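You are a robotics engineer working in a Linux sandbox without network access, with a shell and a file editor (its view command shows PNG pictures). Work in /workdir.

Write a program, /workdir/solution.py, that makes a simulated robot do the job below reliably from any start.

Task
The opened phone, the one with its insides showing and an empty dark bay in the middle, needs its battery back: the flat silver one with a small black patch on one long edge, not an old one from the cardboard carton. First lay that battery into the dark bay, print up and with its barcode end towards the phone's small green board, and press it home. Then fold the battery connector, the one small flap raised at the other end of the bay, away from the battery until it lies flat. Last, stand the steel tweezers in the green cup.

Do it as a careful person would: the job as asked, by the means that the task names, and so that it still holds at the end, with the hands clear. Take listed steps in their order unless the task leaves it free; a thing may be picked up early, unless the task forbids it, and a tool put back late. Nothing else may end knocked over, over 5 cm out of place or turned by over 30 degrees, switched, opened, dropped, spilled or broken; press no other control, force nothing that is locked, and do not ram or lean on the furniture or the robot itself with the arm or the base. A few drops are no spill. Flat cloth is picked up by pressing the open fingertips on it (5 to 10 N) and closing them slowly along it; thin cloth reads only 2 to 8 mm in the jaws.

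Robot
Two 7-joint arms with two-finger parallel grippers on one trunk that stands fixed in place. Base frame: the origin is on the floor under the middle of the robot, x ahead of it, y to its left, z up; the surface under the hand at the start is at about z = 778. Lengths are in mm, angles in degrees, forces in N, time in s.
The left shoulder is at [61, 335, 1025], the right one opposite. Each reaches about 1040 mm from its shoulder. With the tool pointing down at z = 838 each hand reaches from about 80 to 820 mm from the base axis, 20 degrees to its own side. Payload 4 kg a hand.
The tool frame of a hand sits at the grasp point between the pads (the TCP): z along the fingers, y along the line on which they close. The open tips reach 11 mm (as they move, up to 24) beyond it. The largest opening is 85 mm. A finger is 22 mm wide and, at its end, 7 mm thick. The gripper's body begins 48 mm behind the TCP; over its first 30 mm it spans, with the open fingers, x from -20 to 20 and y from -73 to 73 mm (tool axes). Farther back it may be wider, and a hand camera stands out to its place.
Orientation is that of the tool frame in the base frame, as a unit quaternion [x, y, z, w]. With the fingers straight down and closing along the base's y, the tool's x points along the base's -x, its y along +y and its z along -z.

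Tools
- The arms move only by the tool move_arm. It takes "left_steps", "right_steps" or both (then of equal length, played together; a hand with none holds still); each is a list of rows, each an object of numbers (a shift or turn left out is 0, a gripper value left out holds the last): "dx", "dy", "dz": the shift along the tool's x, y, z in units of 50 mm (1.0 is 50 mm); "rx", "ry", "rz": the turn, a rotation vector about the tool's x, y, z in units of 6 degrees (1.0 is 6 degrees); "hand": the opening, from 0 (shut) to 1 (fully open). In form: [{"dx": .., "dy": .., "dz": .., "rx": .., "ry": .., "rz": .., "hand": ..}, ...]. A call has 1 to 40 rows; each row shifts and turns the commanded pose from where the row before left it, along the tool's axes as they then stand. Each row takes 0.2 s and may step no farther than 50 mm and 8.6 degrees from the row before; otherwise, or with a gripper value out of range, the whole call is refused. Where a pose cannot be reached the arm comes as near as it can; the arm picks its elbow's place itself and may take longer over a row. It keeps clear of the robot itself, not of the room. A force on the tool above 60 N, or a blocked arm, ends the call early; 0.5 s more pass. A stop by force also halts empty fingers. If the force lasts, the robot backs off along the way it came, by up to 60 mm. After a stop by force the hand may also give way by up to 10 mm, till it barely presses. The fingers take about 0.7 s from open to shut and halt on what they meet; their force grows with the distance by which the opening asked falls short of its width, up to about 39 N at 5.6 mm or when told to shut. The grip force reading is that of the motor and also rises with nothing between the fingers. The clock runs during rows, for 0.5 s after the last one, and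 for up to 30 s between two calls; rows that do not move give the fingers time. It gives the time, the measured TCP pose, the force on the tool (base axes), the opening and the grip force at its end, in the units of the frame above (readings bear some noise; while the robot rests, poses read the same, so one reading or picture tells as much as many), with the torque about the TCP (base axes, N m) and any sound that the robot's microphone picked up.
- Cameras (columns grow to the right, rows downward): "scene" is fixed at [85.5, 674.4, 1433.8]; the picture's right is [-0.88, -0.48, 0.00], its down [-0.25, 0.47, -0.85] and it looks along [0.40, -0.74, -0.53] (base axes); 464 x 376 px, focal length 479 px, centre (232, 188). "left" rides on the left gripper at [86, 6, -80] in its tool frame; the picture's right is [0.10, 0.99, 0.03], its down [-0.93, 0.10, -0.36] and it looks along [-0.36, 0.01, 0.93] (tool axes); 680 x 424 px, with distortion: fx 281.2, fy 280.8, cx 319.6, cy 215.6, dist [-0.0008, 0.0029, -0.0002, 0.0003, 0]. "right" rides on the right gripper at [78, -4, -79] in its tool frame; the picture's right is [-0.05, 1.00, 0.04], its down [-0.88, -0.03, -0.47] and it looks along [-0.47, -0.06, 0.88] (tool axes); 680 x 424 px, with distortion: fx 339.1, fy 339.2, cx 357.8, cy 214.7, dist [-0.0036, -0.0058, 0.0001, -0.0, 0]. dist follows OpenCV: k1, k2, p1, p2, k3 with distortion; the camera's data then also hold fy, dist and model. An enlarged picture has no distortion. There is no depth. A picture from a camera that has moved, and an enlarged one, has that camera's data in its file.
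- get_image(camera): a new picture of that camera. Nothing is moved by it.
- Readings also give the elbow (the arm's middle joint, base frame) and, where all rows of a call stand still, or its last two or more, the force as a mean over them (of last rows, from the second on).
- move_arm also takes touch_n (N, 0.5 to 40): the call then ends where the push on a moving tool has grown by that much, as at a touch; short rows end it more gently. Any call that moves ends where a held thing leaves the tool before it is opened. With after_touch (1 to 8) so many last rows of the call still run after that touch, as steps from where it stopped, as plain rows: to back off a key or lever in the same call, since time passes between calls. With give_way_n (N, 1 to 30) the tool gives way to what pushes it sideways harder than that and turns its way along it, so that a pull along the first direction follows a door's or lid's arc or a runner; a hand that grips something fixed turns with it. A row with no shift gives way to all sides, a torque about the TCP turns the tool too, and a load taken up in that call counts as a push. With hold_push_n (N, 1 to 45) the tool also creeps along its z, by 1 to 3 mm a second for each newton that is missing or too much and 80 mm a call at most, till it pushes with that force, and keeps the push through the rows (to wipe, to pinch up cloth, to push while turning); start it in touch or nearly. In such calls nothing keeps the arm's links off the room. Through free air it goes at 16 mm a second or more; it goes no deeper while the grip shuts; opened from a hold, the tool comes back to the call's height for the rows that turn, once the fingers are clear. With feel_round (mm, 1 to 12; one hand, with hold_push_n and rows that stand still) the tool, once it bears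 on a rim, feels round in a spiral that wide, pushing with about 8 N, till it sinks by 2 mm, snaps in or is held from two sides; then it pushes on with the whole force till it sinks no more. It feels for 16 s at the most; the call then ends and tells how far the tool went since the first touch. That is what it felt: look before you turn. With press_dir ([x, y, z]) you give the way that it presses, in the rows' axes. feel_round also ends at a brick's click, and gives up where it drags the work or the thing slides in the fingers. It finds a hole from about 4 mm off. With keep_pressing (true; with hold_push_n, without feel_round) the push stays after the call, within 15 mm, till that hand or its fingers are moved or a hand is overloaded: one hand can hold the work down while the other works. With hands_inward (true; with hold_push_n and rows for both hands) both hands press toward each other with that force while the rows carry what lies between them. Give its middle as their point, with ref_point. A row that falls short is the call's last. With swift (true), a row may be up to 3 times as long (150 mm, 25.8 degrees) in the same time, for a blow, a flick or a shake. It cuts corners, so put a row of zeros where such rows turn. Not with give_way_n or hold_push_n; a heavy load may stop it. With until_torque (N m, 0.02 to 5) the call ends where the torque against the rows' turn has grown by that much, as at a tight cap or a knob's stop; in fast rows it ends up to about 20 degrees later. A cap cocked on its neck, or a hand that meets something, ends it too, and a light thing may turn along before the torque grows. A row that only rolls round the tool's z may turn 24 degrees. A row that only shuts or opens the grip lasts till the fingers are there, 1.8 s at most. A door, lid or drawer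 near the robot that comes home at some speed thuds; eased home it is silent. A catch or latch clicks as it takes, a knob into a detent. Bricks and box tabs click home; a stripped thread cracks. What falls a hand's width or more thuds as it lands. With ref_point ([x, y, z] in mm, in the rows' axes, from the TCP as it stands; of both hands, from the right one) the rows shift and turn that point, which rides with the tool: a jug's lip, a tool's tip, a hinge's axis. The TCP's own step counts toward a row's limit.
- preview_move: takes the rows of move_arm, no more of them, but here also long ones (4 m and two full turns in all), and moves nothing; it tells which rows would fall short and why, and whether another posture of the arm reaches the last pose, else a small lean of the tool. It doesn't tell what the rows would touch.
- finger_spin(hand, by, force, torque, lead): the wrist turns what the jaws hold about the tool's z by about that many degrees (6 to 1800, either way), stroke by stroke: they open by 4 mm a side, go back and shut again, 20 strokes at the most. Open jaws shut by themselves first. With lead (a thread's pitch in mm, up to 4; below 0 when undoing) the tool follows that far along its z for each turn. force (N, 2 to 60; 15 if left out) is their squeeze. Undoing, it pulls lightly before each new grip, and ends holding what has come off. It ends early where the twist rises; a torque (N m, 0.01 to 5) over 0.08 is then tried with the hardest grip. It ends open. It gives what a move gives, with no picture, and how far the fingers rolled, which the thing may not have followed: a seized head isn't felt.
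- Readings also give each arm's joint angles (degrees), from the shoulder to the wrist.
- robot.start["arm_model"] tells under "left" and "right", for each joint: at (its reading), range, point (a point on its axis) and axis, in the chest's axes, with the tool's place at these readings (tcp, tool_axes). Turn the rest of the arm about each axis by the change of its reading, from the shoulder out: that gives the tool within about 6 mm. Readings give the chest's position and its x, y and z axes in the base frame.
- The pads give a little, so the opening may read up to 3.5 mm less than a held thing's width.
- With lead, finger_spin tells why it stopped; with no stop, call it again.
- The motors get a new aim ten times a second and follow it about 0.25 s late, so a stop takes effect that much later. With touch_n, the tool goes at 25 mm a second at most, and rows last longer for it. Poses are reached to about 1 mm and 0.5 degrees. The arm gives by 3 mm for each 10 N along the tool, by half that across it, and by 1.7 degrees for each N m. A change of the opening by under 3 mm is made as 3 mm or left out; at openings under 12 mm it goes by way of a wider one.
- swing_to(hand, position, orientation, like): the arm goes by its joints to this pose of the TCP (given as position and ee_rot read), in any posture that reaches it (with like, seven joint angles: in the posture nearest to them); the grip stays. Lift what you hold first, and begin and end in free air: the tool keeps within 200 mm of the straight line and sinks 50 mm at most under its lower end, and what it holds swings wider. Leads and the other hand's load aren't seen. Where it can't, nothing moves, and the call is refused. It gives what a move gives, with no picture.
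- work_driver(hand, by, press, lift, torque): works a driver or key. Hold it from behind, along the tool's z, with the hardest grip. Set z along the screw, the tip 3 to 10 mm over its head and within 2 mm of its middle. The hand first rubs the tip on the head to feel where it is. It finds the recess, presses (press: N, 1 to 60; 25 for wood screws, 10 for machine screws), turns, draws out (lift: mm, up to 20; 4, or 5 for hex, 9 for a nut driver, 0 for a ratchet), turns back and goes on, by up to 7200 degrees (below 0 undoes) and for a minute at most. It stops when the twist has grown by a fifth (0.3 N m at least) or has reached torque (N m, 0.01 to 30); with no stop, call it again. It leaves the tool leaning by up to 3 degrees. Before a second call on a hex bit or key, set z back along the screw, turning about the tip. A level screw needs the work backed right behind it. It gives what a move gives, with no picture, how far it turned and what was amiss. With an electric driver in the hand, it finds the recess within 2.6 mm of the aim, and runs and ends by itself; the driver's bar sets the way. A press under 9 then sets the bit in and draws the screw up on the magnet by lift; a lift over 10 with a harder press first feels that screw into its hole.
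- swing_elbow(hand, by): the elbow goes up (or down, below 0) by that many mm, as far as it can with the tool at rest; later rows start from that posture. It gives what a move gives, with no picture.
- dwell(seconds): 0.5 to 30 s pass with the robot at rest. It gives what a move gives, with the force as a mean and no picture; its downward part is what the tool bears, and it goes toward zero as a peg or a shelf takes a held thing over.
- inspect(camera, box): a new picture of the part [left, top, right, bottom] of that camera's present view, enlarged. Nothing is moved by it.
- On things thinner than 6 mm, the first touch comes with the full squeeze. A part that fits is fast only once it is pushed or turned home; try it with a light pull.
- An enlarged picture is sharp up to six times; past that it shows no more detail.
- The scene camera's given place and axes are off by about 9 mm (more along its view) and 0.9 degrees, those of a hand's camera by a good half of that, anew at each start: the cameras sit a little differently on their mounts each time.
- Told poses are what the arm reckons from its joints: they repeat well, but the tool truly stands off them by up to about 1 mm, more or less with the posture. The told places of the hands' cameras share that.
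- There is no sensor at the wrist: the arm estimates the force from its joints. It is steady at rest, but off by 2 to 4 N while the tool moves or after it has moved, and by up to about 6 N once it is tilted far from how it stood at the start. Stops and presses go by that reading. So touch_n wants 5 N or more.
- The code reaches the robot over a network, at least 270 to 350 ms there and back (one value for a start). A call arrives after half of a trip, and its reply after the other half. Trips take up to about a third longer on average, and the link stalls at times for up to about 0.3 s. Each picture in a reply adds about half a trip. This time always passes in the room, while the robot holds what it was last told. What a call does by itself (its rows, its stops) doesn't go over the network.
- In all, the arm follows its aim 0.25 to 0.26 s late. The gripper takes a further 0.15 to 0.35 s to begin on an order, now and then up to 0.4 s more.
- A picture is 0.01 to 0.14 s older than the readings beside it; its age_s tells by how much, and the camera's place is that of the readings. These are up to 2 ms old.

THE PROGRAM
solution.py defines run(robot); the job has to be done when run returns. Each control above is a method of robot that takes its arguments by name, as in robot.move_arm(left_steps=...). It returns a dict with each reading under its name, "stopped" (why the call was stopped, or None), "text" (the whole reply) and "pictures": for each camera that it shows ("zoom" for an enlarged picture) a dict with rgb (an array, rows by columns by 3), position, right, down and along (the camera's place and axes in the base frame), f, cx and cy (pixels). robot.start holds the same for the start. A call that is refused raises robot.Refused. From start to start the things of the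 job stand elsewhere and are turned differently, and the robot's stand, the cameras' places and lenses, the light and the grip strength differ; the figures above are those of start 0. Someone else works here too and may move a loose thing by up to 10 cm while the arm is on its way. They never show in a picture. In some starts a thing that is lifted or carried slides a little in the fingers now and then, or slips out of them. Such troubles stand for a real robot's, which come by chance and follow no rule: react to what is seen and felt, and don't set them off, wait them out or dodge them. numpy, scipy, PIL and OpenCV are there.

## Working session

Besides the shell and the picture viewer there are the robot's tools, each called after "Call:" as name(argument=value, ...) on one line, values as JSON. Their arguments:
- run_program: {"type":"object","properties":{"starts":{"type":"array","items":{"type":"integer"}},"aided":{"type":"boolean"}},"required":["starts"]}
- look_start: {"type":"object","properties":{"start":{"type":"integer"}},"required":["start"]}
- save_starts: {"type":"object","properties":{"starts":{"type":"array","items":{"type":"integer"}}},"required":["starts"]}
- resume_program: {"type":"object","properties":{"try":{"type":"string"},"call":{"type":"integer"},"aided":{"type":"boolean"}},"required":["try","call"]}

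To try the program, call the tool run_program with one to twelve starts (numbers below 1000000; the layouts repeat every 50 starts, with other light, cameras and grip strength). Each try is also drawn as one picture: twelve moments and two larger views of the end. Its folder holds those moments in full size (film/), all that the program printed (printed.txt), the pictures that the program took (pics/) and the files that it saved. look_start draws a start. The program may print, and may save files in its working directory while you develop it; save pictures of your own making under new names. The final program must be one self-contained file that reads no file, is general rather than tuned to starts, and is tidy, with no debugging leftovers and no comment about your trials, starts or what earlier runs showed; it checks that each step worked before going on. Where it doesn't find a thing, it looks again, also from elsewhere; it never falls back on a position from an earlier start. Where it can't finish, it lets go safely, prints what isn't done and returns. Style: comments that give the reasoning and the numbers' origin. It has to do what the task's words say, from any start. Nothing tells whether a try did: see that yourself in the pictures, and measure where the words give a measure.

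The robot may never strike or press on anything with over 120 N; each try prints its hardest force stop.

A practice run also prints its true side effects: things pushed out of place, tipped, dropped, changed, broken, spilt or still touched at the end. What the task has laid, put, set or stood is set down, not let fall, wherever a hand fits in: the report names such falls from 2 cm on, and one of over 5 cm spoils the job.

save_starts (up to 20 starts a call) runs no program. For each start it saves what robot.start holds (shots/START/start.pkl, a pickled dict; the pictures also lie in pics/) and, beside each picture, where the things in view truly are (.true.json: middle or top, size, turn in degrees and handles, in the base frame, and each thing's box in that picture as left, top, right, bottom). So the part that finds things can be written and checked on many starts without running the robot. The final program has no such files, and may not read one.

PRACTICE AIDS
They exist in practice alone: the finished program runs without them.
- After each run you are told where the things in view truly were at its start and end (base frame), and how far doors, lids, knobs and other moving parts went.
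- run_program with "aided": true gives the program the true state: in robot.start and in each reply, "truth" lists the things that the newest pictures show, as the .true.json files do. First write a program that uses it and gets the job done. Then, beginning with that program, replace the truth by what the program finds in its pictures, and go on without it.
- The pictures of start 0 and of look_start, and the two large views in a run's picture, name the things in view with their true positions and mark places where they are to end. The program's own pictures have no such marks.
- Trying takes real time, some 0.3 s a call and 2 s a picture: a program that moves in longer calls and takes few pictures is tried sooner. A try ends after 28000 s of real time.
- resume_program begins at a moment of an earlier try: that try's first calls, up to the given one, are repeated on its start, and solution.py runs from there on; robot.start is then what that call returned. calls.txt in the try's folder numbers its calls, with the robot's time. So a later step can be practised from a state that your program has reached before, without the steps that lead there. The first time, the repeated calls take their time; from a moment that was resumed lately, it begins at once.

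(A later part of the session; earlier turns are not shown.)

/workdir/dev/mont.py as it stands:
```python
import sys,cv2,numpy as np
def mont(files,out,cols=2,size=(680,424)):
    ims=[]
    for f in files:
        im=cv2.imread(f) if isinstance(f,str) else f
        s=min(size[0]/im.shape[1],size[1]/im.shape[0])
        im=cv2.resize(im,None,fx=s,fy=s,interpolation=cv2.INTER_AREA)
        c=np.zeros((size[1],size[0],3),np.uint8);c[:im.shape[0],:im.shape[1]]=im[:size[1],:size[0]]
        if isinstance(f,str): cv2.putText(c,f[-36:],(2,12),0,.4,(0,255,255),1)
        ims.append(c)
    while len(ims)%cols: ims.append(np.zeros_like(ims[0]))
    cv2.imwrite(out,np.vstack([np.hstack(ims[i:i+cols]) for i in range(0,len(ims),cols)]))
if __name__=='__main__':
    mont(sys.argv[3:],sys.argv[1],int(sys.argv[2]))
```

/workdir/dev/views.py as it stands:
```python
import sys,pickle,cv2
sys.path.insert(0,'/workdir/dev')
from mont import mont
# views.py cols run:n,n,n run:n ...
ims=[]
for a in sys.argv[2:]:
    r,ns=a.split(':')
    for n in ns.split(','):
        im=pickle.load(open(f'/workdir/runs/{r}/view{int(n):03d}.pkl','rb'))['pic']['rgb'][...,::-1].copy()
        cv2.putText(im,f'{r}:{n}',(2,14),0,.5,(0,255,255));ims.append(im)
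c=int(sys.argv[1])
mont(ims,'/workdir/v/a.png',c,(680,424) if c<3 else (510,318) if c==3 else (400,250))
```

Call:
run_program(starts=[0,2,3,5,6,7,8,10], aided=true)

```text
start 0: the program ran to its end; ended at 172 s after 90 calls; force stops 0; side effects: none; picture: runs/015_start0/film.png
truly, at the start (base frame, mm): opened phone middle [419.0, 134.0, 784.0], turned -87.0 degrees; battery connector middle [440.0, 156.0, 792.0], turned to 96.0 degrees (shut 0.0, open 100.0); steel tweezers middle [470.0, -31.0, 786.0], turned 18.0 degrees; green cup middle [833.0, -25.0, 813.0], turned -143.0 degrees; soldering iron middle [380.0, -213.0, 852.0], turned -168.0 degrees; taped camera module middle [383.0, 334.0, 898.0], turned 5.0 degrees; cleaning toothbrush middle [460.0, -119.0, 790.0], turned 4.0 degrees; flat black brush middle [484.0, -154.0, 792.0], turned 26.0 degrees; grey precision screwdriver middle [439.0, -77.0, 790.0], turned -165.0 degrees; pink precision screwdriver middle [466.0, -93.0, 788.0], turned -175.0 degrees; grey screwdriver swivel cap middle [491.0, -63.0, 790.0], turned to 0.0 degrees (shut 0.0, open 360.0); scrap circuit board middle [442.0, -166.0, 782.0], turned -85.0 degrees; blue sticker middle [335.0, 333.0, 868.0], turned 5.0 degrees; pink screwdriver swivel cap middle [523.0, -88.0, 789.0], turned to 0.1 degrees (shut 0.0, open 360.0); old battery middle [474.0, -247.0, 807.0], turned 5.0 degrees; metal spudger middle [487.0, -83.0, 782.0], turned -166.0 degrees
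truly, at the end (base frame, mm): opened phone middle [419.0, 135.0, 784.0], turned -87.0 degrees; steel tweezers middle [847.0, -19.0, 839.0], turned -154.0 degrees; green cup middle [832.0, -25.0, 813.0], turned -143.0 degrees; carded battery middle [454.0, 483.0, 943.0], turned -65.0 degrees; thin tape roll middle [629.0, -51.0, 798.0], turned -85.0 degrees; glue tube middle [597.0, -177.0, 820.0], turned 22.0 degrees; black charger middle [594.0, -104.0, 791.0], turned 15.0 degrees; charging flex cable middle [601.0, -79.0, 785.0], turned -85.0 degrees; ribbon cable middle [593.0, -14.0, 784.0], turned -88.0 degrees; pink screwdriver swivel cap middle [523.0, -88.0, 789.0], turned to 0.1 degrees (shut 0.0, open 360.0); green display box middle [479.0, 412.0, 891.0], turned -84.0 degrees; taped camera module middle [383.0, 334.0, 898.0], turned 5.0 degrees; lilac cable box middle [614.0, -182.0, 794.0], turned -85.0 degrees; grey screwdriver swivel cap middle [491.0, -63.0, 790.0], turned to 0.0 degrees (shut 0.0, open 360.0); rubber band middle [509.0, -51.0, 782.0], turned -85.0 degrees; clear phone case middle [603.0, 41.0, 788.0], turned -86.0 degrees
truly, parts that move: battery connector turns from 0 (shut) to 100 (open) degrees: 96 at the start, -0 to 96 on the way, -0 at the end; grey screwdriver swivel cap turns from 0 (shut) to 360 (open) degrees: 0 at the start, 0 to 0 on the way, 0 at the end; pink screwdriver swivel cap turns from 0 (shut) to 360 (open) degrees: 0.1 at the start, 0.1 to 0.1 on the way, 0.1 at the end; steel tweezers leg turns from 0 (shut) to 5 (open) degrees: -0 at the start, -0 to 5.1 on the way, -0 at the end; phone power key slides from 0 (shut) to 1 (open) mm: -0 at the start, -0 to -0 on the way, -0 at the end; display connector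 turns from 0 (shut) to 100 (open) degrees: -0 at the start, -0 to -0 on the way, -0 at the end; phone volume key slides from 0 (shut) to 1 (open) mm: -0 at the start, -0 to -0 on the way, -0 at the end

start 2: the program ran to its end; ended at 334 s after 168 calls; force stops 0; side effects: none; picture: runs/015_start2/film.png
truly, at the start (base frame, mm): opened phone middle [481.0, 73.0, 793.0], turned -95.0 degrees; steel tweezers middle [504.0, -92.0, 794.0], turned 24.0 degrees; green cup middle [893.0, -180.0, 822.0], turned 105.0 degrees; soldering iron middle [390.0, -265.0, 860.0], turned -177.0 degrees; taped camera module middle [477.0, 276.0, 906.0], turned -3.0 degrees; blue sticker middle [429.0, 282.0, 876.0], turned -3.0 degrees; grey precision screwdriver middle [468.0, -139.0, 798.0], turned -174.0 degrees; pink precision screwdriver middle [492.0, -160.0, 797.0], turned 176.0 degrees; cleaning toothbrush middle [483.0, -184.0, 799.0], turned -5.0 degrees; grey screwdriver swivel cap middle [522.0, -134.0, 799.0], turned to 0.0 degrees (shut 0.0, open 360.0); flat black brush middle [501.0, -223.0, 800.0], turned 18.0 degrees; steel tweezers leg middle [506.0, -98.0, 794.0], turned to -0.0 degrees (shut 0.0, open 5.0); metal spudger middle [516.0, -152.0, 791.0], turned -174.0 degrees; scrap circuit board middle [458.0, -228.0, 790.0], turned -94.0 degrees; soldering iron stand middle [425.0, -262.0, 827.0], turned -95.0 degrees; pink screwdriver swivel cap middle [550.0, -163.0, 797.0], turned to 0.2 degrees (shut 0.0, open 360.0)
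truly, at the end (base frame, mm): opened phone middle [482.0, 73.0, 793.0], turned -95.0 degrees; steel tweezers middle [910.0, -178.0, 847.0], turned -163.0 degrees; green cup middle [894.0, -179.0, 822.0], turned 105.0 degrees; phone middle frame middle [617.0, -2.0, 804.0], turned -95.0 degrees; ribbon cable middle [630.0, -100.0, 792.0], turned -96.0 degrees; clear phone case middle [649.0, -48.0, 797.0], turned -94.0 degrees; thin tape roll middle [671.0, -131.0, 801.0], turned -121.0 degrees; carded battery middle [572.0, 412.0, 951.0], turned -75.0 degrees; grey screwdriver swivel cap middle [522.0, -134.0, 799.0], turned to -31.2 degrees (shut 0.0, open 360.0); rubber band middle [542.0, -124.0, 791.0], turned -93.0 degrees; pink screwdriver swivel cap middle [550.0, -163.0, 797.0], turned to 0.2 degrees (shut 0.0, open 360.0); sim tray middle [576.0, 22.0, 792.0], turned -78.0 degrees; charging flex cable middle [628.0, -166.0, 793.0], turned -93.0 degrees; silicone repair mat middle [558.0, 0.0, 789.0], turned -93.0 degrees; black charger middle [617.0, -190.0, 799.0], turned 7.0 degrees; phone back cover middle [579.0, 33.0, 791.0], turned -95.0 degrees
truly, parts that move: grey screwdriver swivel cap turns from 0 (shut) to 360 (open) degrees: 0 at the start, -31.2 to 0 on the way, -31.2 at the end; steel tweezers leg turns from 0 (shut) to 5 (open) degrees: -0 at the start, -0 to 5.1 on the way, -0 at the end; pink screwdriver swivel cap turns from 0 (shut) to 360 (open) degrees: 0.2 at the start, 0.2 to 0.2 on the way, 0.2 at the end; display connector turns from 0 (shut) to 100 (open) degrees: -0 at the start, -0 to -0 on the way, -0 at the end; phone volume key slides from 0 (shut) to 1 (open) mm: -0 at the start, -0 to -0 on the way, -0 at the end; phone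 power key slides from 0 (shut) to 1 (open) mm: -0 at the start, -0 to -0 on the way, -0 at the end; battery connector turns from 0 (shut) to 100 (open) degrees: 90.4 at the start, -0 to 90.4 on the way, -0 at the end; sim tray catch slides from 0 (shut) to 1 (open) mm: -0 at the start, -0 to -0 on the way, -0 at the end
setback: a move was cut short: stopped in row 14 (right hand): the held thing left the tool; the commanded pose is now the measured one
setback: a move was cut short: stopped in row 19 (right hand): the held thing left the tool; the commanded pose is now the measured one
setback: a move was cut short: stopped in row 4 (right hand): the held thing left the tool; the commanded pose is now the measured one
setback: a move was cut short: stopped in row 6 (right hand): the held thing left the tool; the commanded pose is now the measured one
setback: the battery is not in the fingers

start 3: the program ran to its end; ended at 151 s after 77 calls; force stops 0; side effects: none; picture: runs/015_start3/film.png
truly, at the start (base frame, mm): opened phone middle [421.0, 138.0, 788.0], turned -88.0 degrees; battery connector middle [443.0, 159.0, 796.0], turned to 91.0 degrees (shut 0.0, open 100.0); steel tweezers middle [466.0, -28.0, 790.0], turned 25.0 degrees; green cup middle [918.0, -107.0, 817.0], turned 163.0 degrees; taped camera module middle [392.0, 339.0, 902.0], turned 4.0 degrees; lens sticker strip middle [440.0, 345.0, 866.0], turned 4.0 degrees; carded battery middle [484.0, 475.0, 947.0], turned -120.0 degrees; green display box middle [491.0, 414.0, 893.0], turned -86.0 degrees; blue sticker middle [344.0, 339.0, 871.0], turned 4.0 degrees; green display box middle [491.0, 415.0, 854.0], turned -86.0 degrees; soldering iron middle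 [372.0, -208.0, 856.0], turned -170.0 degrees; screen protector pack middle [508.0, 307.0, 796.0], turned -85.0 degrees; green display box middle [491.0, 415.0, 814.0], turned -86.0 degrees; wooden-handled pry stick middle [537.0, 264.0, 790.0], turned 1.0 degrees; flux pen middle [552.0, 265.0, 797.0], turned 3.0 degrees; pry card middle [395.0, 241.0, 786.0], turned -6.0 degrees
truly, at the end (base frame, mm): opened phone middle [422.0, 138.0, 788.0], turned -88.0 degrees; battery connector middle [443.0, 165.0, 790.0], turned to -0.0 degrees (shut 0.0, open 100.0); steel tweezers middle [466.0, -28.0, 790.0], turned 25.0 degrees; green cup middle [918.0, -107.0, 817.0], turned 163.0 degrees; carded battery middle [484.0, 475.0, 947.0], turned -120.0 degrees; thin tape roll middle [626.0, -54.0, 802.0], turned -87.0 degrees; glue tube middle [590.0, -179.0, 825.0], turned 20.0 degrees; black charger middle [588.0, -106.0, 795.0], turned 14.0 degrees; charging flex cable middle [596.0, -81.0, 789.0], turned -86.0 degrees; ribbon cable middle [590.0, -15.0, 788.0], turned -89.0 degrees; pink screwdriver swivel cap middle [518.0, -88.0, 793.0], turned to 0.1 degrees (shut 0.0, open 360.0); taped camera module middle [392.0, 339.0, 902.0], turned 4.0 degrees; lilac cable box middle [607.0, -184.0, 798.0], turned -86.0 degrees; green display box middle [491.0, 414.0, 893.0], turned -86.0 degrees; grey screwdriver swivel cap middle [487.0, -62.0, 794.0], turned to -0.1 degrees (shut 0.0, open 360.0); rubber band middle [505.0, -50.0, 786.0], turned -86.0 degrees
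truly, parts that move: battery connector turns from 0 (shut) to 100 (open) degrees: 91 at the start, -0 to 91 on the way, -0 at the end; steel tweezers leg turns from 0 (shut) to 5 (open) degrees: -0 at the start, -0 to -0 on the way, -0 at the end; grey screwdriver swivel cap turns from 0 (shut) to 360 (open) degrees: 0 at the start, -1.2 to 0 on the way, -0.1 at the end; phone power key slides from 0 (shut) to 1 (open) mm: -0 at the start, -0 to -0 on the way, -0 at the end; display connector turns from 0 (shut) to 100 (open) degrees: -0 at the start, -0 to -0 on the way, -0 at the end; phone volume key slides from 0 (shut) to 1 (open) mm: -0 at the start, -0 to -0 on the way, -0 at the end; pink screwdriver swivel cap turns from 0 (shut) to 360 (open) degrees: 0.1 at the start, 0.1 to 0.1 on the way, 0.1 at the end
setback: the fingers do not get down beside the tweezers

start 5: the program ran to its end; ended at 232 s after 125 calls; force stops 0; side effects: none; picture: runs/015_start5/film.png
truly, at the start (base frame, mm): opened phone middle [454.0, 145.0, 777.0], turned -90.0 degrees; battery connector middle [476.0, 164.0, 785.0], turned to 93.5 degrees (shut 0.0, open 100.0); steel tweezers middle [495.0, -27.0, 778.0], turned 16.0 degrees; green cup middle [981.0, -18.0, 806.0], turned 68.0 degrees; taped camera module middle [432.0, 347.0, 891.0], turned 2.0 degrees; carded battery middle [525.0, 488.0, 936.0], turned -119.0 degrees; blue sticker middle [384.0, 349.0, 860.0], turned 2.0 degrees; green display box middle [533.0, 418.0, 888.0], turned -88.0 degrees; lens sticker strip middle [480.0, 351.0, 854.0], turned 2.0 degrees; soldering iron middle [391.0, -199.0, 845.0], turned -172.0 degrees; green display box middle [533.0, 418.0,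 846.0], turned -88.0 degrees; green display box middle [533.0, 419.0, 805.0], turned -88.0 degrees; screen protector pack middle [546.0, 310.0, 784.0], turned -87.0 degrees; pry card middle [431.0, 249.0, 774.0], turned -8.0 degrees; old battery middle [482.0, -240.0, 800.0], turned 2.0 degrees; old battery middle [485.0, -245.0, 800.0], turned 2.0 degrees
truly, at the end (base frame, mm): opened phone middle [454.0, 145.0, 777.0], turned -90.0 degrees; steel tweezers middle [995.0, -15.0, 832.0], turned -151.0 degrees; green cup middle [980.0, -19.0, 806.0], turned 68.0 degrees; glue tube middle [610.0, -178.0, 813.0], turned 18.0 degrees; thin tape roll middle [651.0, -55.0, 790.0], turned -89.0 degrees; black charger middle [612.0, -105.0, 784.0], turned 11.0 degrees; carded battery middle [525.0, 488.0, 936.0], turned -119.0 degrees; charging flex cable middle [620.0, -80.0, 777.0], turned -88.0 degrees; pink screwdriver swivel cap middle [542.0, -85.0, 781.0], turned to 0.1 degrees (shut 0.0, open 360.0); ribbon cable middle [617.0, -15.0, 777.0], turned -91.0 degrees; grey screwdriver swivel cap middle [512.0, -58.0, 783.0], turned to 0.0 degrees (shut 0.0, open 360.0); rubber band middle [531.0, -46.0, 775.0], turned -88.0 degrees; lilac cable box middle [627.0, -184.0, 786.0], turned -88.0 degrees; metal spudger middle [507.0, -77.0, 775.0], turned -170.0 degrees; pink precision screwdriver middle [484.0, -86.0, 781.0], turned -179.0 degrees; phone middle frame middle [595.0, 82.0, 788.0], turned -90.0 degrees
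truly, parts that move: battery connector turns from 0 (shut) to 100 (open) degrees: 93.5 at the start, -0 to 93.5 on the way, -0 at the end; steel tweezers leg turns from 0 (shut) to 5 (open) degrees: -0 at the start, -0 to 5.1 on the way, -0 at the end; grey screwdriver swivel cap turns from 0 (shut) to 360 (open) degrees: 0 at the start, 0 to 0 on the way, 0 at the end; phone power key slides from 0 (shut) to 1 (open) mm: -0 at the start, -0 to -0 on the way, -0 at the end; sim tray catch slides from 0 (shut) to 1 (open) mm: -0 at the start, -0 to -0 on the way, -0 at the end; display connector turns from 0 (shut) to 100 (open) degrees: -0 at the start, -0 to -0 on the way, -0 at the end; phone volume key slides from 0 (shut) to 1 (open) mm: -0 at the start, -0 to -0 on the way, -0 at the end; pink screwdriver swivel cap turns from 0 (shut) to 360 (open) degrees: 0.1 at the start, 0.1 to 0.1 on the way, 0.1 at the end

start 6: the program ran to its end; ended at 225 s after 129 calls; force stops 0; side effects: none; picture: runs/015_start6/film.png
truly, at the start (base frame, mm): opened phone middle [451.0, 21.0, 794.0], turned -99.0 degrees; battery connector middle [476.0, 37.0, 802.0], turned to 96.0 degrees (shut 0.0, open 100.0); steel tweezers middle [467.0, -148.0, 795.0], turned 10.0 degrees; green cup middle [786.0, -193.0, 823.0], turned -46.0 degrees; taped camera module middle [458.0, 224.0, 908.0], turned -7.0 degrees; soldering iron middle [340.0, -311.0, 862.0], turned -180.0 degrees; blue sticker middle [411.0, 232.0, 877.0], turned -7.0 degrees; lens sticker strip middle [506.0, 221.0, 872.0], turned -7.0 degrees; green display box middle [568.0, 280.0, 899.0], turned -96.0 degrees; grey precision screwdriver middle [425.0, -190.0, 799.0],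 turned -177.0 degrees; carded battery middle [571.0, 351.0, 953.0], turned -120.0 degrees; pink precision screwdriver middle [448.0, -212.0, 798.0], turned 173.0 degrees; cleaning toothbrush middle [438.0, -236.0, 800.0], turned -8.0 degrees; flat black brush middle [454.0, -275.0, 801.0], turned 14.0 degrees; grey screwdriver swivel cap middle [479.0, -188.0, 800.0], turned to 0.0 degrees (shut 0.0, open 360.0); scrap circuit board middle [411.0, -278.0, 792.0], turned -97.0 degrees
truly, at the end (base frame, mm): opened phone middle [451.0, 21.0, 794.0], turned -99.0 degrees; steel tweezers middle [801.0, -192.0, 849.0], turned -164.0 degrees; green cup middle [785.0, -193.0, 823.0], turned -46.0 degrees; phone middle frame middle [581.0, -62.0, 805.0], turned -98.0 degrees; clear phone case middle [611.0, -110.0, 798.0], turned -98.0 degrees; sim tray middle [543.0, -36.0, 794.0], turned -82.0 degrees; phone back cover middle [546.0, -25.0, 793.0], turned -98.0 degrees; silicone repair mat middle [523.0, -56.0, 791.0], turned -97.0 degrees; ribbon cable middle [590.0, -161.0, 794.0], turned -100.0 degrees; dead circuit board middle [639.0, 13.0, 793.0], turned -97.0 degrees; thin tape roll middle [617.0, -205.0, 808.0], turned -97.0 degrees; masking tape roll middle [740.0, -76.0, 807.0], turned -97.0 degrees; board cover middle [547.0, 22.0, 794.0], turned -98.0 degrees; carded battery middle [571.0, 351.0, 953.0], turned -120.0 degrees; blue phone middle [736.0, -66.0, 792.0], turned -97.0 degrees; rubber band middle [500.0, -179.0, 792.0], turned -97.0 degrees
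truly, parts that move: battery connector turns from 0 (shut) to 100 (open) degrees: 96 at the start, -0 to 96 on the way, -0 at the end; grey screwdriver swivel cap turns from 0 (shut) to 360 (open) degrees: 0 at the start, 0 to 0 on the way, 0 at the end; steel tweezers leg turns from 0 (shut) to 5 (open) degrees: -0 at the start, -0 to 5.1 on the way, -0 at the end; pink screwdriver swivel cap turns from 0 (shut) to 360 (open) degrees: 0.1 at the start, 0.1 to 0.1 on the way, 0.1 at the end; display connector turns from 0 (shut) to 100 (open) degrees: -0 at the start, -0 to -0 on the way, -0 at the end; phone power key slides from 0 (shut) to 1 (open) mm: -0 at the start, -0 to -0 on the way, -0 at the end; phone volume key slides from 0 (shut) to 1 (open) mm: -0 at the start, -0 to -0 on the way, -0 at the end

start 7: the program ran to its end; ended at 178 s after 89 calls; force stops 0; side effects: none; picture: runs/015_start7/film.png
truly, at the start (base frame, mm): opened phone middle [464.0, 66.0, 795.0], turned -89.0 degrees; battery connector middle [486.0, 87.0, 803.0], turned to 86.7 degrees (shut 0.0, open 100.0); steel tweezers middle [507.0, -98.0, 796.0], turned 19.0 degrees; green cup middle [908.0, -140.0, 824.0], turned 68.0 degrees; taped camera module middle [439.0, 267.0, 908.0], turned 3.0 degrees; soldering iron middle [407.0, -279.0, 862.0], turned -171.0 degrees; blue sticker middle [390.0, 269.0, 878.0], turned 3.0 degrees; lens sticker strip middle [486.0, 273.0, 872.0], turned 3.0 degrees; carded battery middle [532.0, 396.0, 953.0], turned -81.0 degrees; green display box middle [538.0, 341.0, 898.0], turned -87.0 degrees; grey precision screwdriver middle [472.0, -146.0, 800.0], turned -168.0 degrees; cleaning toothbrush middle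 [491.0, -189.0, 801.0], turned 1.0 degrees; soldering iron stand middle [441.0, -273.0, 829.0], turned -89.0 degrees; pink precision screwdriver middle [498.0, -164.0, 799.0], turned -178.0 degrees; flat black brush middle [514.0, -226.0, 802.0], turned 24.0 degrees; scrap circuit board middle [472.0, -236.0, 792.0], turned -88.0 degrees
truly, at the end (base frame, mm): opened phone middle [464.0, 66.0, 795.0], turned -89.0 degrees; steel tweezers middle [924.0, -138.0, 849.0], turned -160.0 degrees; green cup middle [908.0, -140.0, 824.0], turned 69.0 degrees; carded battery middle [532.0, 396.0, 953.0], turned -81.0 degrees; phone middle frame middle [606.0, 6.0, 805.0], turned -89.0 degrees; thin tape roll middle [664.0, -131.0, 808.0], turned -88.0 degrees; ribbon cable middle [630.0, -91.0, 794.0], turned -91.0 degrees; clear phone case middle [642.0, -37.0, 799.0], turned -88.0 degrees; grey screwdriver swivel cap middle [525.0, -135.0, 801.0], turned to 0.0 degrees (shut 0.0, open 360.0); rubber band middle [544.0, -124.0, 793.0], turned -87.0 degrees; pink screwdriver swivel cap middle [556.0, -162.0, 799.0], turned to 0.1 degrees (shut 0.0, open 360.0); charging flex cable middle [634.0, -156.0, 795.0], turned -88.0 degrees; black charger middle [626.0, -181.0, 801.0], turned 12.0 degrees; sim tray middle [563.0, 25.0, 794.0], turned -73.0 degrees; silicone repair mat middle [547.0, 2.0, 791.0], turned -87.0 degrees; phone back cover middle [565.0, 37.0, 793.0], turned -89.0 degrees
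truly, parts that move: battery connector turns from 0 (shut) to 100 (open) degrees: 86.7 at the start, -0 to 86.7 on the way, -0 at the end; grey screwdriver swivel cap turns from 0 (shut) to 360 (open) degrees: 0 at the start, 0 to 0 on the way, 0 at the end; phone power key slides from 0 (shut) to 1 (open) mm: -0 at the start, -0 to -0 on the way, -0 at the end; display connector turns from 0 (shut) to 100 (open) degrees: -0 at the start, -0 to -0 on the way, -0 at the end; phone volume key slides from 0 (shut) to 1 (open) mm: -0 at the start, -0 to -0 on the way, -0 at the end; steel tweezers leg turns from 0 (shut) to 5 (open) degrees: -0 at the start, -0 to 5.1 on the way, -0 at the end; pink screwdriver swivel cap turns from 0 (shut) to 360 (open) degrees: 0.1 at the start, 0.1 to 0.1 on the way, 0.1 at the end

start 8: the program ran to its end; ended at 219 s after 148 calls; force stops 0; side effects: none; picture: runs/015_start8/film.png
truly, at the start (base frame, mm): opened phone middle [426.0, 99.0, 791.0], turned -85.0 degrees; battery connector middle [446.0, 121.0, 800.0], turned to 92.2 degrees (shut 0.0, open 100.0); steel tweezers middle [485.0, -67.0, 793.0], turned 25.0 degrees; green cup middle [954.0, -63.0, 821.0], turned 167.0 degrees; taped camera module middle [386.0, 298.0, 905.0], turned 7.0 degrees; lens sticker strip middle [433.0, 307.0, 869.0], turned 7.0 degrees; blue sticker middle [338.0, 296.0, 875.0], turned 7.0 degrees; green display box middle [479.0, 378.0, 899.0], turned -83.0 degrees; carded battery middle [463.0, 429.0, 950.0], turned -37.0 degrees; green display box middle [479.0, 379.0, 859.0], turned -83.0 degrees; main board middle [422.0, 148.0, 793.0], turned -83.0 degrees; pry card middle [394.0, 201.0, 789.0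], turned -3.0 degrees; phone volume key middle [385.0, 141.0, 793.0], slid to -0.0 (shut 0.0, open 1.0); display connector middle [416.0, 124.0, 794.0], turned to -0.0 degrees (shut 0.0, open 100.0); phone power key middle [387.0, 114.0, 793.0], slid to -0.0 (shut 0.0, open 1.0); screen protector pack middle [503.0, 272.0, 799.0], turned -82.0 degrees
truly, at the end (base frame, mm): opened phone middle [426.0, 99.0, 791.0], turned -85.0 degrees; battery connector middle [446.0, 121.0, 800.0], turned to 92.2 degrees (shut 0.0, open 100.0); steel tweezers middle [485.0, -67.0, 793.0], turned 25.0 degrees; green cup middle [954.0, -63.0, 821.0], turned 167.0 degrees; carded battery middle [463.0, 429.0, 950.0], turned -37.0 degrees; phone battery middle [429.0, -28.0, 791.0], turned -87.0 degrees; grey precision screwdriver middle [451.0, -112.0, 797.0], turned -164.0 degrees; steel tweezers leg middle [487.0, -73.0, 793.0], turned to -0.0 degrees (shut 0.0, open 5.0); soldering iron middle [396.0, -249.0, 859.0], turned -166.0 degrees; grey screwdriver swivel cap middle [502.0, -97.0, 798.0], turned to 0.0 degrees (shut 0.0, open 360.0); pink precision screwdriver middle [478.0, -128.0, 796.0], turned -173.0 degrees; cleaning toothbrush middle [473.0, -153.0, 797.0], turned 6.0 degrees; metal spudger middle [500.0, -116.0, 790.0], turned -164.0 degrees; rubber band middle [521.0, -84.0, 790.0], turned -83.0 degrees; tiny screw middle [516.0, 0.0, 791.0], turned -64.0 degrees; tiny screw middle [514.0, 9.0, 791.0], turned -94.0 degrees
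truly, parts that move: battery connector turns from 0 (shut) to 100 (open) degrees: 92.2 at the start, 92.2 to 92.2 on the way, 92.2 at the end; phone volume key slides from 0 (shut) to 1 (open) mm: -0 at the start, -0 to -0 on the way, -0 at the end; display connector turns from 0 (shut) to 100 (open) degrees: -0 at the start, -0 to -0 on the way, -0 at the end; phone power key slides from 0 (shut) to 1 (open) mm: -0 at the start, -0 to -0 on the way, -0 at the end; steel tweezers leg turns from 0 (shut) to 5 (open) degrees: -0 at the start, -0 to -0 on the way, -0 at the end; pink screwdriver swivel cap turns from 0 (shut) to 360 (open) degrees: 0.2 at the start, 0.2 to 0.2 on the way, 0.2 at the end; grey screwdriver swivel cap turns from 0 (shut) to 360 (open) degrees: 0 at the start, 0 to 0 on the way, 0 at the end; sim tray catch slides from 0 (shut) to 1 (open) mm: -0 at the start, -0 to -0 on the way, -0 at the end
setback: the opened phone was not found
setback: the opened phone was not found
setback: the opened phone was not found
setback: the opened phone was not found
Not done: find the phone; lay the battery into the bay; press the battery home; fold the connector flat; stand the tweezers in the cup (the opened phone was not found).

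start 10: the program ran to its end; ended at 216 s after 148 calls; force stops 0; side effects: none; picture: runs/015_start10/film.png
truly, at the start (base frame, mm): opened phone middle [407.0, 154.0, 793.0], turned -89.0 degrees; battery connector middle [428.0, 174.0, 801.0], turned to 99.6 degrees (shut 0.0, open 100.0); steel tweezers middle [455.0, -7.0, 794.0], turned 21.0 degrees; green cup middle [838.0, -27.0, 822.0], turned -94.0 degrees; taped camera module middle [381.0, 356.0, 906.0], turned 3.0 degrees; carded battery middle [459.0, 485.0, 951.0], turned -77.0 degrees; green display box middle [480.0, 429.0, 899.0], turned -87.0 degrees; lens sticker strip middle [429.0, 361.0, 870.0], turned 3.0 degrees; blue sticker middle [333.0, 357.0, 876.0], turned 3.0 degrees; green display box middle [480.0, 430.0, 859.0], turned -87.0 degrees; soldering iron middle [351.0, -191.0, 860.0], turned -171.0 degrees; pink precision screwdriver middle [442.0, -76.0, 797.0], turned -178.0 degrees; cleaning toothbrush middle [435.0, -101.0, 799.0], turned 1.0 degrees; grey screwdriver swivel cap middle [469.0, -47.0, 799.0], turned to 0.0 degrees (shut 0.0, open 360.0); grey precision screwdriver middle [416.0, -58.0, 798.0], turned -168.0 degrees; flat black brush middle [458.0, -137.0, 800.0], turned 24.0 degrees
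truly, at the end (base frame, mm): opened phone middle [407.0, 154.0, 793.0], turned -89.0 degrees; battery connector middle [428.0, 174.0, 801.0], turned to 99.6 degrees (shut 0.0, open 100.0); steel tweezers middle [455.0, -7.0, 794.0], turned 21.0 degrees; green cup middle [838.0, -27.0, 822.0], turned -94.0 degrees; carded battery middle [459.0, 485.0, 951.0], turned -77.0 degrees; soldering iron middle [351.0, -191.0, 860.0], turned -171.0 degrees; grey precision screwdriver middle [416.0, -58.0, 798.0], turned -168.0 degrees; pink precision screwdriver middle [442.0, -76.0, 797.0], turned -178.0 degrees; cleaning toothbrush middle [435.0, -101.0, 799.0], turned 1.0 degrees; grey screwdriver swivel cap middle [469.0, -47.0, 799.0], turned to 0.0 degrees (shut 0.0, open 360.0); steel tweezers leg middle [457.0, -13.0, 794.0], turned to -0.0 degrees (shut 0.0, open 5.0); metal spudger middle [464.0, -66.0, 791.0], turned -168.0 degrees; flat black brush middle [458.0, -137.0, 800.0], turned 24.0 degrees; pink screwdriver swivel cap middle [500.0, -73.0, 797.0], turned to 0.2 degrees (shut 0.0, open 360.0); phone battery middle [402.0, 27.0, 792.0], turned 93.0 degrees; scrap circuit board middle [415.0, -147.0, 790.0], turned -88.0 degrees
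truly, parts that move: battery connector turns from 0 (shut) to 100 (open) degrees: 99.6 at the start, 99.6 to 99.6 on the way, 99.6 at the end; grey screwdriver swivel cap turns from 0 (shut) to 360 (open) degrees: 0 at the start, 0 to 0 on the way, 0 at the end; pink screwdriver swivel cap turns from 0 (shut) to 360 (open) degrees: 0.2 at the start, 0.2 to 0.2 on the way, 0.2 at the end; steel tweezers leg turns from 0 (shut) to 5 (open) degrees: -0 at the start, -0 to -0 on the way, -0 at the end; sim tray catch slides from 0 (shut) to 1 (open) mm: -0 at the start, -0 to -0 on the way, -0 at the end; display connector turns from 0 (shut) to 100 (open) degrees: -0 at the start, -0 to -0 on the way, -0 at the end; phone power key slides from 0 (shut) to 1 (open) mm: -0 at the start, -0 to -0 on the way, -0 at the end; phone volume key slides from 0 (shut) to 1 (open) mm: -0 at the start, -0 to -0 on the way, -0 at the end
setback: the opened phone was not found
setback: the opened phone was not found
setback: the opened phone was not found
setback: the opened phone was not found
Not done: find the phone; lay the battery into the bay; press the battery home; fold the connector flat; stand the tweezers in the cup (the opened phone was not found).
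```

```bash
cd /workdir; dev/lg 015_start2 120 | sed -n '/lay_battery 0/,/press_battery/p' | grep -v "match_sketch\|seat_misses <\|g 85\.\|fit_battery" | head -75; echo; dev/lg 015_start3 150 | sed -n '/pick_tweezers/,$p'; dev/lg 015_start8 200 | head -12;  dev/lg 015_start10 200 | head -10
```

```text
== lay_battery 0
#22 r t41 [439.8, 30.0, 1039.0] F [0.1, 0.2, 0.8] g 66.40 0.10
== pick_battery <460.11 -51.96 794.59 y83.83 t0.15> {'along': 0}
#26 r t54 [460.1, -52.5, 858.5] F [-0.8, -0.6, 0.3] g 68.30 0.10
#27 r t56 [460.2, -52.6, 858.4] F [-0.7, -0.9, 0.5] g 68.30 0.10
#29 r t58 [459.4, -53.8, 820.8] F [-0.4, 0.8, 1.1] g 68.30 0.00
#31 r t60 [459.2, -53.4, 812.6] F [0.2, -0.1, 0.5] g 68.30 0.00
#32 r t62 [459.7, -53.1, 806.0] F [-1.1, 1.6, 1.8] g 68.30 0.50 stopped in row 9 (right hand): TOUCH's lin
#33 r t64 [459.6, -53.1, 806.0] F [-1.3, 1.6, 1.5] g 68.30 0.50
#34 r t66 [459.0, -52.9, 807.8] F [-1.1, -0.4, 4.8] g 61.90 18.20
TRUTH phone battery [459.0, -52.0, 792.0] -> [460.0, -53.0, 808.0] 83.00 0
#35 r t67 [459.4, -53.1, 824.5] F [-0.4, 0.9, -0.2] g 61.90 17.30
= pick_battery <0.09 0.00 14.48 y-179.82 t0.14>
== place_battery <0.09 0.00 14.48 y-179.82 t0.14>
TRUTH phone battery [460.0, -53.0, 808.0] -> [460.0, -50.0, 792.0] 167.00 0
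#36 r t71 [459.7, -53.7, 824.6] F [-1.0, 0.7, 1.2] g 56.80 0.10 stopped in row 14 (right hand): the held thing left the 
SETBACK a move was cut short: stopped in row 14 (right hand): the held thing left the tool; the commanded pose is now th
== let_go
#37 r t72 [459.8, -53.9, 824.5] F [-1.0, 0.3, 1.3] g 64.70 0.10
#38 r t74 [459.1, -54.0, 868.6] F [0.0, 0.7, 0.1] g 64.70 0.00
== lay_battery 1
#39 r t81 [440.2, 30.0, 1039.9] F [-0.6, 1.2, 0.5] g 64.70 0.10
fit_phone view45 <479.27 52.08 794.37 y-95.08 t0.00> -> <479.27 52.11 794.42 y-95.11 t0.00>
== pick_battery <460.48 -49.19 794.46 y166.95 t0.05> {'along': 0}
#46 r t98 [460.4, -49.0, 857.4] F [0.1, 0.9, 1.2] g 68.30 0.00
#48 r t100 [460.5, -50.9, 819.5] F [-0.5, 0.0, 1.6] g 68.30 0.10
#50 r t102 [461.2, -50.2, 812.5] F [0.5, 1.2, 1.6] g 68.30 0.00
#51 r t104 [460.9, -50.1, 806.2] F [0.0, 0.6, 1.6] g 68.30 0.20 stopped in row 9 (right hand): TOUCH's lin
#52 r t106 [461.0, -50.1, 806.2] F [-0.2, 0.6, 1.4] g 68.30 0.00
#53 r t108 [461.4, -51.1, 807.8] F [-0.5, -1.0, 4.5] g 61.90 15.30
TRUTH phone battery [461.0, -51.0, 792.0] -> [460.0, -50.0, 808.0] 167.00 0
#54 r t110 [460.8, -49.7, 824.4] F [0.7, 0.7, 0.0] g 61.90 19.30
= pick_battery <-0.91 0.00 14.68 y-179.98 t0.03>
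== place_battery <-0.91 0.00 14.68 y-179.98 t0.03>
TRUTH phone battery [460.0, -50.0, 808.0] -> [470.0, -14.0, 797.0] -95.00 7
#55 r t114 [475.1, 6.1, 825.8] F [-0.5, 0.7, 0.2] g 58.80 0.10 stopped in row 19 (right hand): the held thing left the t
SETBACK a move was cut short: stopped in row 19 (right hand): the held thing left the tool; the commanded pose is now th
== let_go
#56 r t116 [475.1, 6.0, 825.9] F [-0.5, 0.7, 0.4] g 67.20 0.10
#57 r t118 [475.4, 6.7, 868.9] F [-0.5, 0.9, 0.9] g 67.20 0.10
== lay_battery 2
#58 r t122 [439.6, 30.1, 1038.7] F [0.1, 0.3, 0.3] g 67.20 0.00
== pick_battery <469.79 -13.40 799.25 y-95.05 t7.08> {'along': 14}
#62 r t130 [467.9, -35.4, 859.0] F [-0.5, 0.0, 0.9] g 68.00 0.00
#64 r t132 [467.2, -31.1, 822.9] F [1.1, 0.9, 0.9] g 68.00 0.10
#66 r t134 [467.8, -29.5, 815.5] F [-1.2, -0.5, 1.1] g 68.00 0.00
#67 r t137 [468.7, -28.1, 807.2] F [0.4, -0.3, 1.8] g 68.00 0.20 stopped in row 10 (right hand): TOUCH's li
#68 r t139 [468.5, -28.2, 809.4] F [-0.1, 0.0, 0.7] g 68.00 0.00
#69 r t140 [468.6, -28.3, 809.5] F [0.1, -0.3, 0.8] g 61.90 18.50
#70 r t142 [468.0, -28.5, 822.8] F [1.2, 0.0, 0.6] g 59.10 0.00 stopped in row 4 (right hand): the held thing left the t
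SETBACK a move was cut short: stopped in row 4 (right hand): the held thing left the tool; the commanded pose is now the
== let_go
#71 r t144 [467.9, -28.5, 822.7] F [1.2, 0.0, 0.6] g 67.20 0.20
#72 r t146 [468.1, -28.5, 869.2] F [-0.1, 1.0, 0.4] g 67.20 0.10
== lay_battery 3
#73 r t151 [439.6, 30.2, 1037.8] F [-0.4, 0.2, 0.4] g 67.20 0.10
== pick_battery <469.47 -13.59 799.31 y-95.18 t7.17> {'along': -14}
#77 r t159 [469.8, -8.2, 862.7] F [1.0, 0.1, 1.0] g 68.00 0.00
#79 r t161 [469.8, -3.1, 826.8] F [-0.2, 0.0, 1.3] g 68.00 0.10
#81 r t163 [470.6, -1.4, 819.6] F [0.2, 0.3, 1.2] g 68.00 0.10
#82 r t166 [471.1, -0.9, 812.4] F [0.7, -0.2, 1.9] g 68.00 0.40 stopped in row 10 (right hand): TOUCH's li
#83 r t167 [471.1, -1.0, 812.7] F [0.5, 0.6, 1.0] g 68.00 0.30
#84 r t169 [470.5, -1.2, 814.3] F [0.7, 0.5, 3.2] g 61.90 17.50
TRUTH phone battery [470.0, -14.0, 797.0] -> [469.0, -14.0, 808.0] -96.00 7
#85 r t171 [470.2, -1.0, 825.7] F [0.7, -0.4, -0.6] g 61.90 18.40
= pick_battery <-14.03 0.00 14.21 y179.96 t0.17>
== place_battery <-14.03 0.00 14.21 y179.96 t0.17>
TRUTH phone battery [469.0, -14.0, 808.0] -> [475.0, 4.0, 809.0] -96.00 0
#86 r t173 [476.1, 19.3, 825.0] F [-1.5, -0.6, -0.2] g 61.90 17.60
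fit_phone view87 <479.27 52.11 794.42 y-95.11 t0.00> -> <480.03 52.47 794.29 y-94.67 t0.00>
TRUTH phone battery [475.0, 4.0, 809.0] -> [477.0, 15.0, 797.0] -95.00 4
#89 r t176 [478.8, 39.2, 824.1] F [0.4, 0.3, 0.5] g 59.10 0.00 stopped in row 6 (right hand): the held thing left the to
SETBACK a move was cut short: stopped in row 6 (right hand): the held thing left the tool; the commanded pose is now the
== let_go
#90 r t178 [478.8, 38.9, 824.0] F [0.3, 0.2, 0.7] g 67.20 0.00

== pick_tweezers <409.02 -61.17 784.47 y26.50 t0.00> 22 0
#67 r t135 [472.2, -30.4, 884.0] F [0.9, 0.7, -1.0] g 40.30 0.00
match_tweezers view68 <409.02 -61.17 784.47 y26.50 t0.00> -> [(0.93, <409.44 -58.54 784.47 y25.25 t0.00>)]
#69 r t138 [441.2, -43.9, 834.0] F [-0.7, 0.6, -1.1] g 40.30 0.10
match_tweezers view70 <409.44 -58.54 784.47 y25.25 t0.00> -> [(0.93, <408.08 -59.18 784.47 y25.25 t0.00>)]
#71 r t140 [428.4, -49.9, 828.5] F [0.0, 0.0, -0.5] g 12.50 0.20
#72 r t143 [428.2, -48.9, 815.4] F [-0.1, 1.5, 0.4] g 11.90 0.10 stopped in row 8 (right hand): TOUCH's lin
SETBACK the fingers do not get down beside the tweezers
== let_go
#73 r t145 [428.3, -50.3, 865.1] F [0.3, -0.4, -0.8] g 12.50 0.00
== stand_tweezers 1
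#74 r t148 [600.6, -69.8, 1054.2] F [0.9, -1.0, -1.1] g 12.50 0.00
#75 r t150 [600.3, -69.8, 1054.0] F [0.9, -1.2, -0.9] g 85.30 0.00
find_cup view76 -> [917.49 -106.25 781.47]
find_cup view77 -> [917.83 -105.73 781.47]
cup_is_empty view77 -> False
#2 l t4 [380.2, 450.8, 1150.5] F [0.4, -1.7, -1.7] g 85.10 0.10
== calibrate 0
#4 r t8 [440.1, 30.1, 1030.4] F [0.7, 0.1, 0.0] g 85.10 0.10
#5 r t9 [440.0, 29.9, 1030.9] F [0.9, 0.3, -0.3] g 85.10 0.10
match_sketch view6 -> [(0.52, <433.95 76.15 786.60 y-85.00 t0.00>), (0.47, <542.00 47.50 786.60 y0.00 t0.00>), (0.42, <449.90 322.04 786.60 y135.00 t0.00>), (0.41, <455.69 80.35 786.60 y-65.00 t0.00>)
fit_phone view7 <433.95 76.15 786.60 y-85.00 t0.00> -> None
fit_phone view8 <542.00 47.50 786.60 y0.00 t0.00> -> None
fit_phone view9 <449.90 322.04 786.60 y135.00 t0.00> -> None
fit_phone view10 <455.69 80.35 786.60 y-65.00 t0.00> -> None
#11 r t18 [430.0, 30.4, 1031.6] F [1.1, -0.2, 0.2] g 85.10 0.00
#12 r t19 [430.0, 30.3, 1031.6] F [1.1, -0.2, 0.3] g 85.10 0.10
match_sketch view13 -> [(0.60, <421.23 72.90 786.60 y-85.00 t0.00>), (0.50, <441.61 78.45 786.60 y-65.00 t0.00>), (0.43, <532.00 44.50 786.60 y0.00 t0.00>), (0.43, <397.59 79.06 786.60 y-105.00 t0.00>
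#2 l t3 [380.2, 450.5, 1150.7] F [0.4, -0.7, -2.1] g 85.20 0.00
== calibrate 0
#4 r t7 [439.8, 30.3, 1030.7] F [0.3, -2.3, 1.9] g 85.20 0.10
#5 r t8 [439.9, 30.2, 1031.2] F [0.1, -2.0, 2.0] g 85.20 0.00
match_sketch view6 -> [(0.59, <411.00 148.50 786.60 y-90.00 t0.00>), (0.51, <431.93 151.57 786.60 y-70.00 t0.00>), (0.46, <517.51 107.04 786.60 y-5.00 t0.00>), (0.45, <387.41 154.50 786.60 y-110.00 t0
fit_phone view7 <411.00 148.50 786.60 y-90.00 t0.00> -> None
fit_phone view8 <431.93 151.57 786.60 y-70.00 t0.00> -> None
fit_phone view9 <517.51 107.04 786.60 y-5.00 t0.00> -> None
fit_phone view10 <387.41 154.50 786.60 y-110.00 t0.00> -> None
#11 r t17 [429.9, 30.0, 1031.0] F [1.6, -2.4, 0.8] g 85.20 0.00
```

```bash
cd /workdir && dev/lg 015_start2 130 | sed -n '/#86 r/,/press_battery/p' | grep -v "match_sketch\|seat_misses <\|g 85\.\|g 6[78]\." | head -50; python3 dev/views.py 3 015_start2:88 015_start3:70,77 015_start8:7,14 015_start10:7
```

```text
#86 r t173 [476.1, 19.3, 825.0] F [-1.5, -0.6, -0.2] g 61.90 17.60
fit_phone view87 <479.27 52.11 794.42 y-95.11 t0.00> -> <480.03 52.47 794.29 y-94.67 t0.00>
fit_battery view88 <474.77 5.37 810.75 y-95.22 t0.29> -> <474.68 5.14 810.56 y-95.51 t0.42>
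TRUTH phone battery [475.0, 4.0, 809.0] -> [477.0, 15.0, 797.0] -95.00 4
#89 r t176 [478.8, 39.2, 824.1] F [0.4, 0.3, 0.5] g 59.10 0.00 stopped in row 6 (right hand): the held thing left the tool; the co
SETBACK a move was cut short: stopped in row 6 (right hand): the held thing left the tool; the commanded pose is now the measured 
== let_go
== lay_battery 4
fit_battery view95 <477.31 14.69 794.37 y-95.00 t0.00> -> <475.93 15.81 800.49 y-94.68 t5.28>
== pick_battery <475.93 15.81 800.49 y-94.68 t5.28> {'along': 0}
fit_battery view97 <475.93 15.81 800.49 y-94.68 t5.28> -> <476.59 15.73 799.30 y-94.57 t3.88>
fit_battery view99 <476.59 15.73 799.30 y-94.57 t3.88> -> <476.72 15.88 799.24 y-94.55 t3.92>
#103 r t203 [477.4, 17.4, 814.2] F [-0.1, 0.4, 3.0] g 61.90 18.60
TRUTH phone battery [477.0, 15.0, 797.0] -> [477.0, 15.0, 807.0] -95.00 4
#104 r t204 [476.8, 16.8, 824.4] F [0.1, 0.7, -1.3] g 61.90 18.30
= pick_battery <-0.59 0.00 15.03 y-180.00 t0.19>
== place_battery <-0.59 0.00 15.03 y-180.00 t0.19>
TRUTH phone battery [477.0, 15.0, 807.0] -> [476.0, 6.0, 808.0] -95.00 0
#105 r t206 [476.5, 6.6, 825.4] F [0.4, 0.1, -0.4] g 61.90 18.60
fit_phone view106 <480.03 52.47 794.29 y-94.67 t0.00> -> <479.91 52.51 794.38 y-94.77 t0.00>
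fit_battery view107 <476.37 6.06 810.37 y-94.46 t0.33> -> <476.57 6.56 809.67 y-94.47 t0.28>
TRUTH phone battery [476.0, 6.0, 808.0] -> [480.0, 52.0, 799.0] -95.00 0
#108 r t211 [479.9, 52.7, 816.0] F [0.5, -0.6, -0.9] g 61.90 18.70
fit_phone view109 <479.91 52.51 794.38 y-94.77 t0.00> -> <480.14 52.34 794.21 y-94.78 t0.00>
fit_battery view109 <479.97 52.66 800.27 y-94.47 t0.28> -> <480.33 52.56 800.29 y-94.48 t0.28>
= seat_misses [[0.93 -0.03 4.48] [0.6 -0.03 4.2] [0.93 0.38 4.36] [0.6 0.38 4.08]]
#110 r t213 [479.7, 53.4, 815.7] F [-0.4, 0.3, -0.4] g 61.90 18.20
#111 r t214 [479.6, 53.3, 815.3] F [-1.0, 0.1, -0.6] g 61.90 18.60
TRUTH phone battery [480.0, 52.0, 798.0] -> [480.0, 53.0, 795.0] -95.00 0
#112 r t215 [480.0, 53.2, 816.5] F [-1.0, 0.9, 0.5] g 56.30 0.10 stopped in row 2 (right hand): the held thing left the tool; the 
SETBACK the battery is not in the fingers
== let_go
#113 r t217 [480.0, 53.2, 816.4] F [-1.0, 0.8, 0.4] g 64.40 0.00
#114 r t219 [480.2, 53.6, 869.2] F [-0.5, 0.4, 0.2] g 64.40 0.10
== lay_battery 5
#115 r t223 [439.9, 30.6, 1038.5] F [-0.2, 0.0, -0.9] g 64.40 0.10
fit_battery view118 <479.21 53.67 794.37 y-95.00 t0.00> -> <479.62 52.96 797.63 y-94.69 t0.11>
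fit_phone view121 <480.14 52.34 794.21 y-94.78 t0.00> -> <479.98 51.98 794.45 y-94.74 t0.00>
fit_battery view121 <478.52 52.61 796.25 y-95.00 t0.00> -> <479.41 52.80 796.35 y-94.72 t0.12>
= seat_misses [[0.24 -0.65 0.06] [0.21 -0.65 -0.] [0.24 -0.61 0.21] [0.21 -0.61 0.14]]
= seat_misses [[0.24 -0.65 0.06] [0.21 -0.65 -0.] [0.24 -0.61 0.21] [0.21 -0.61 0.14]]
== press_battery 0
```

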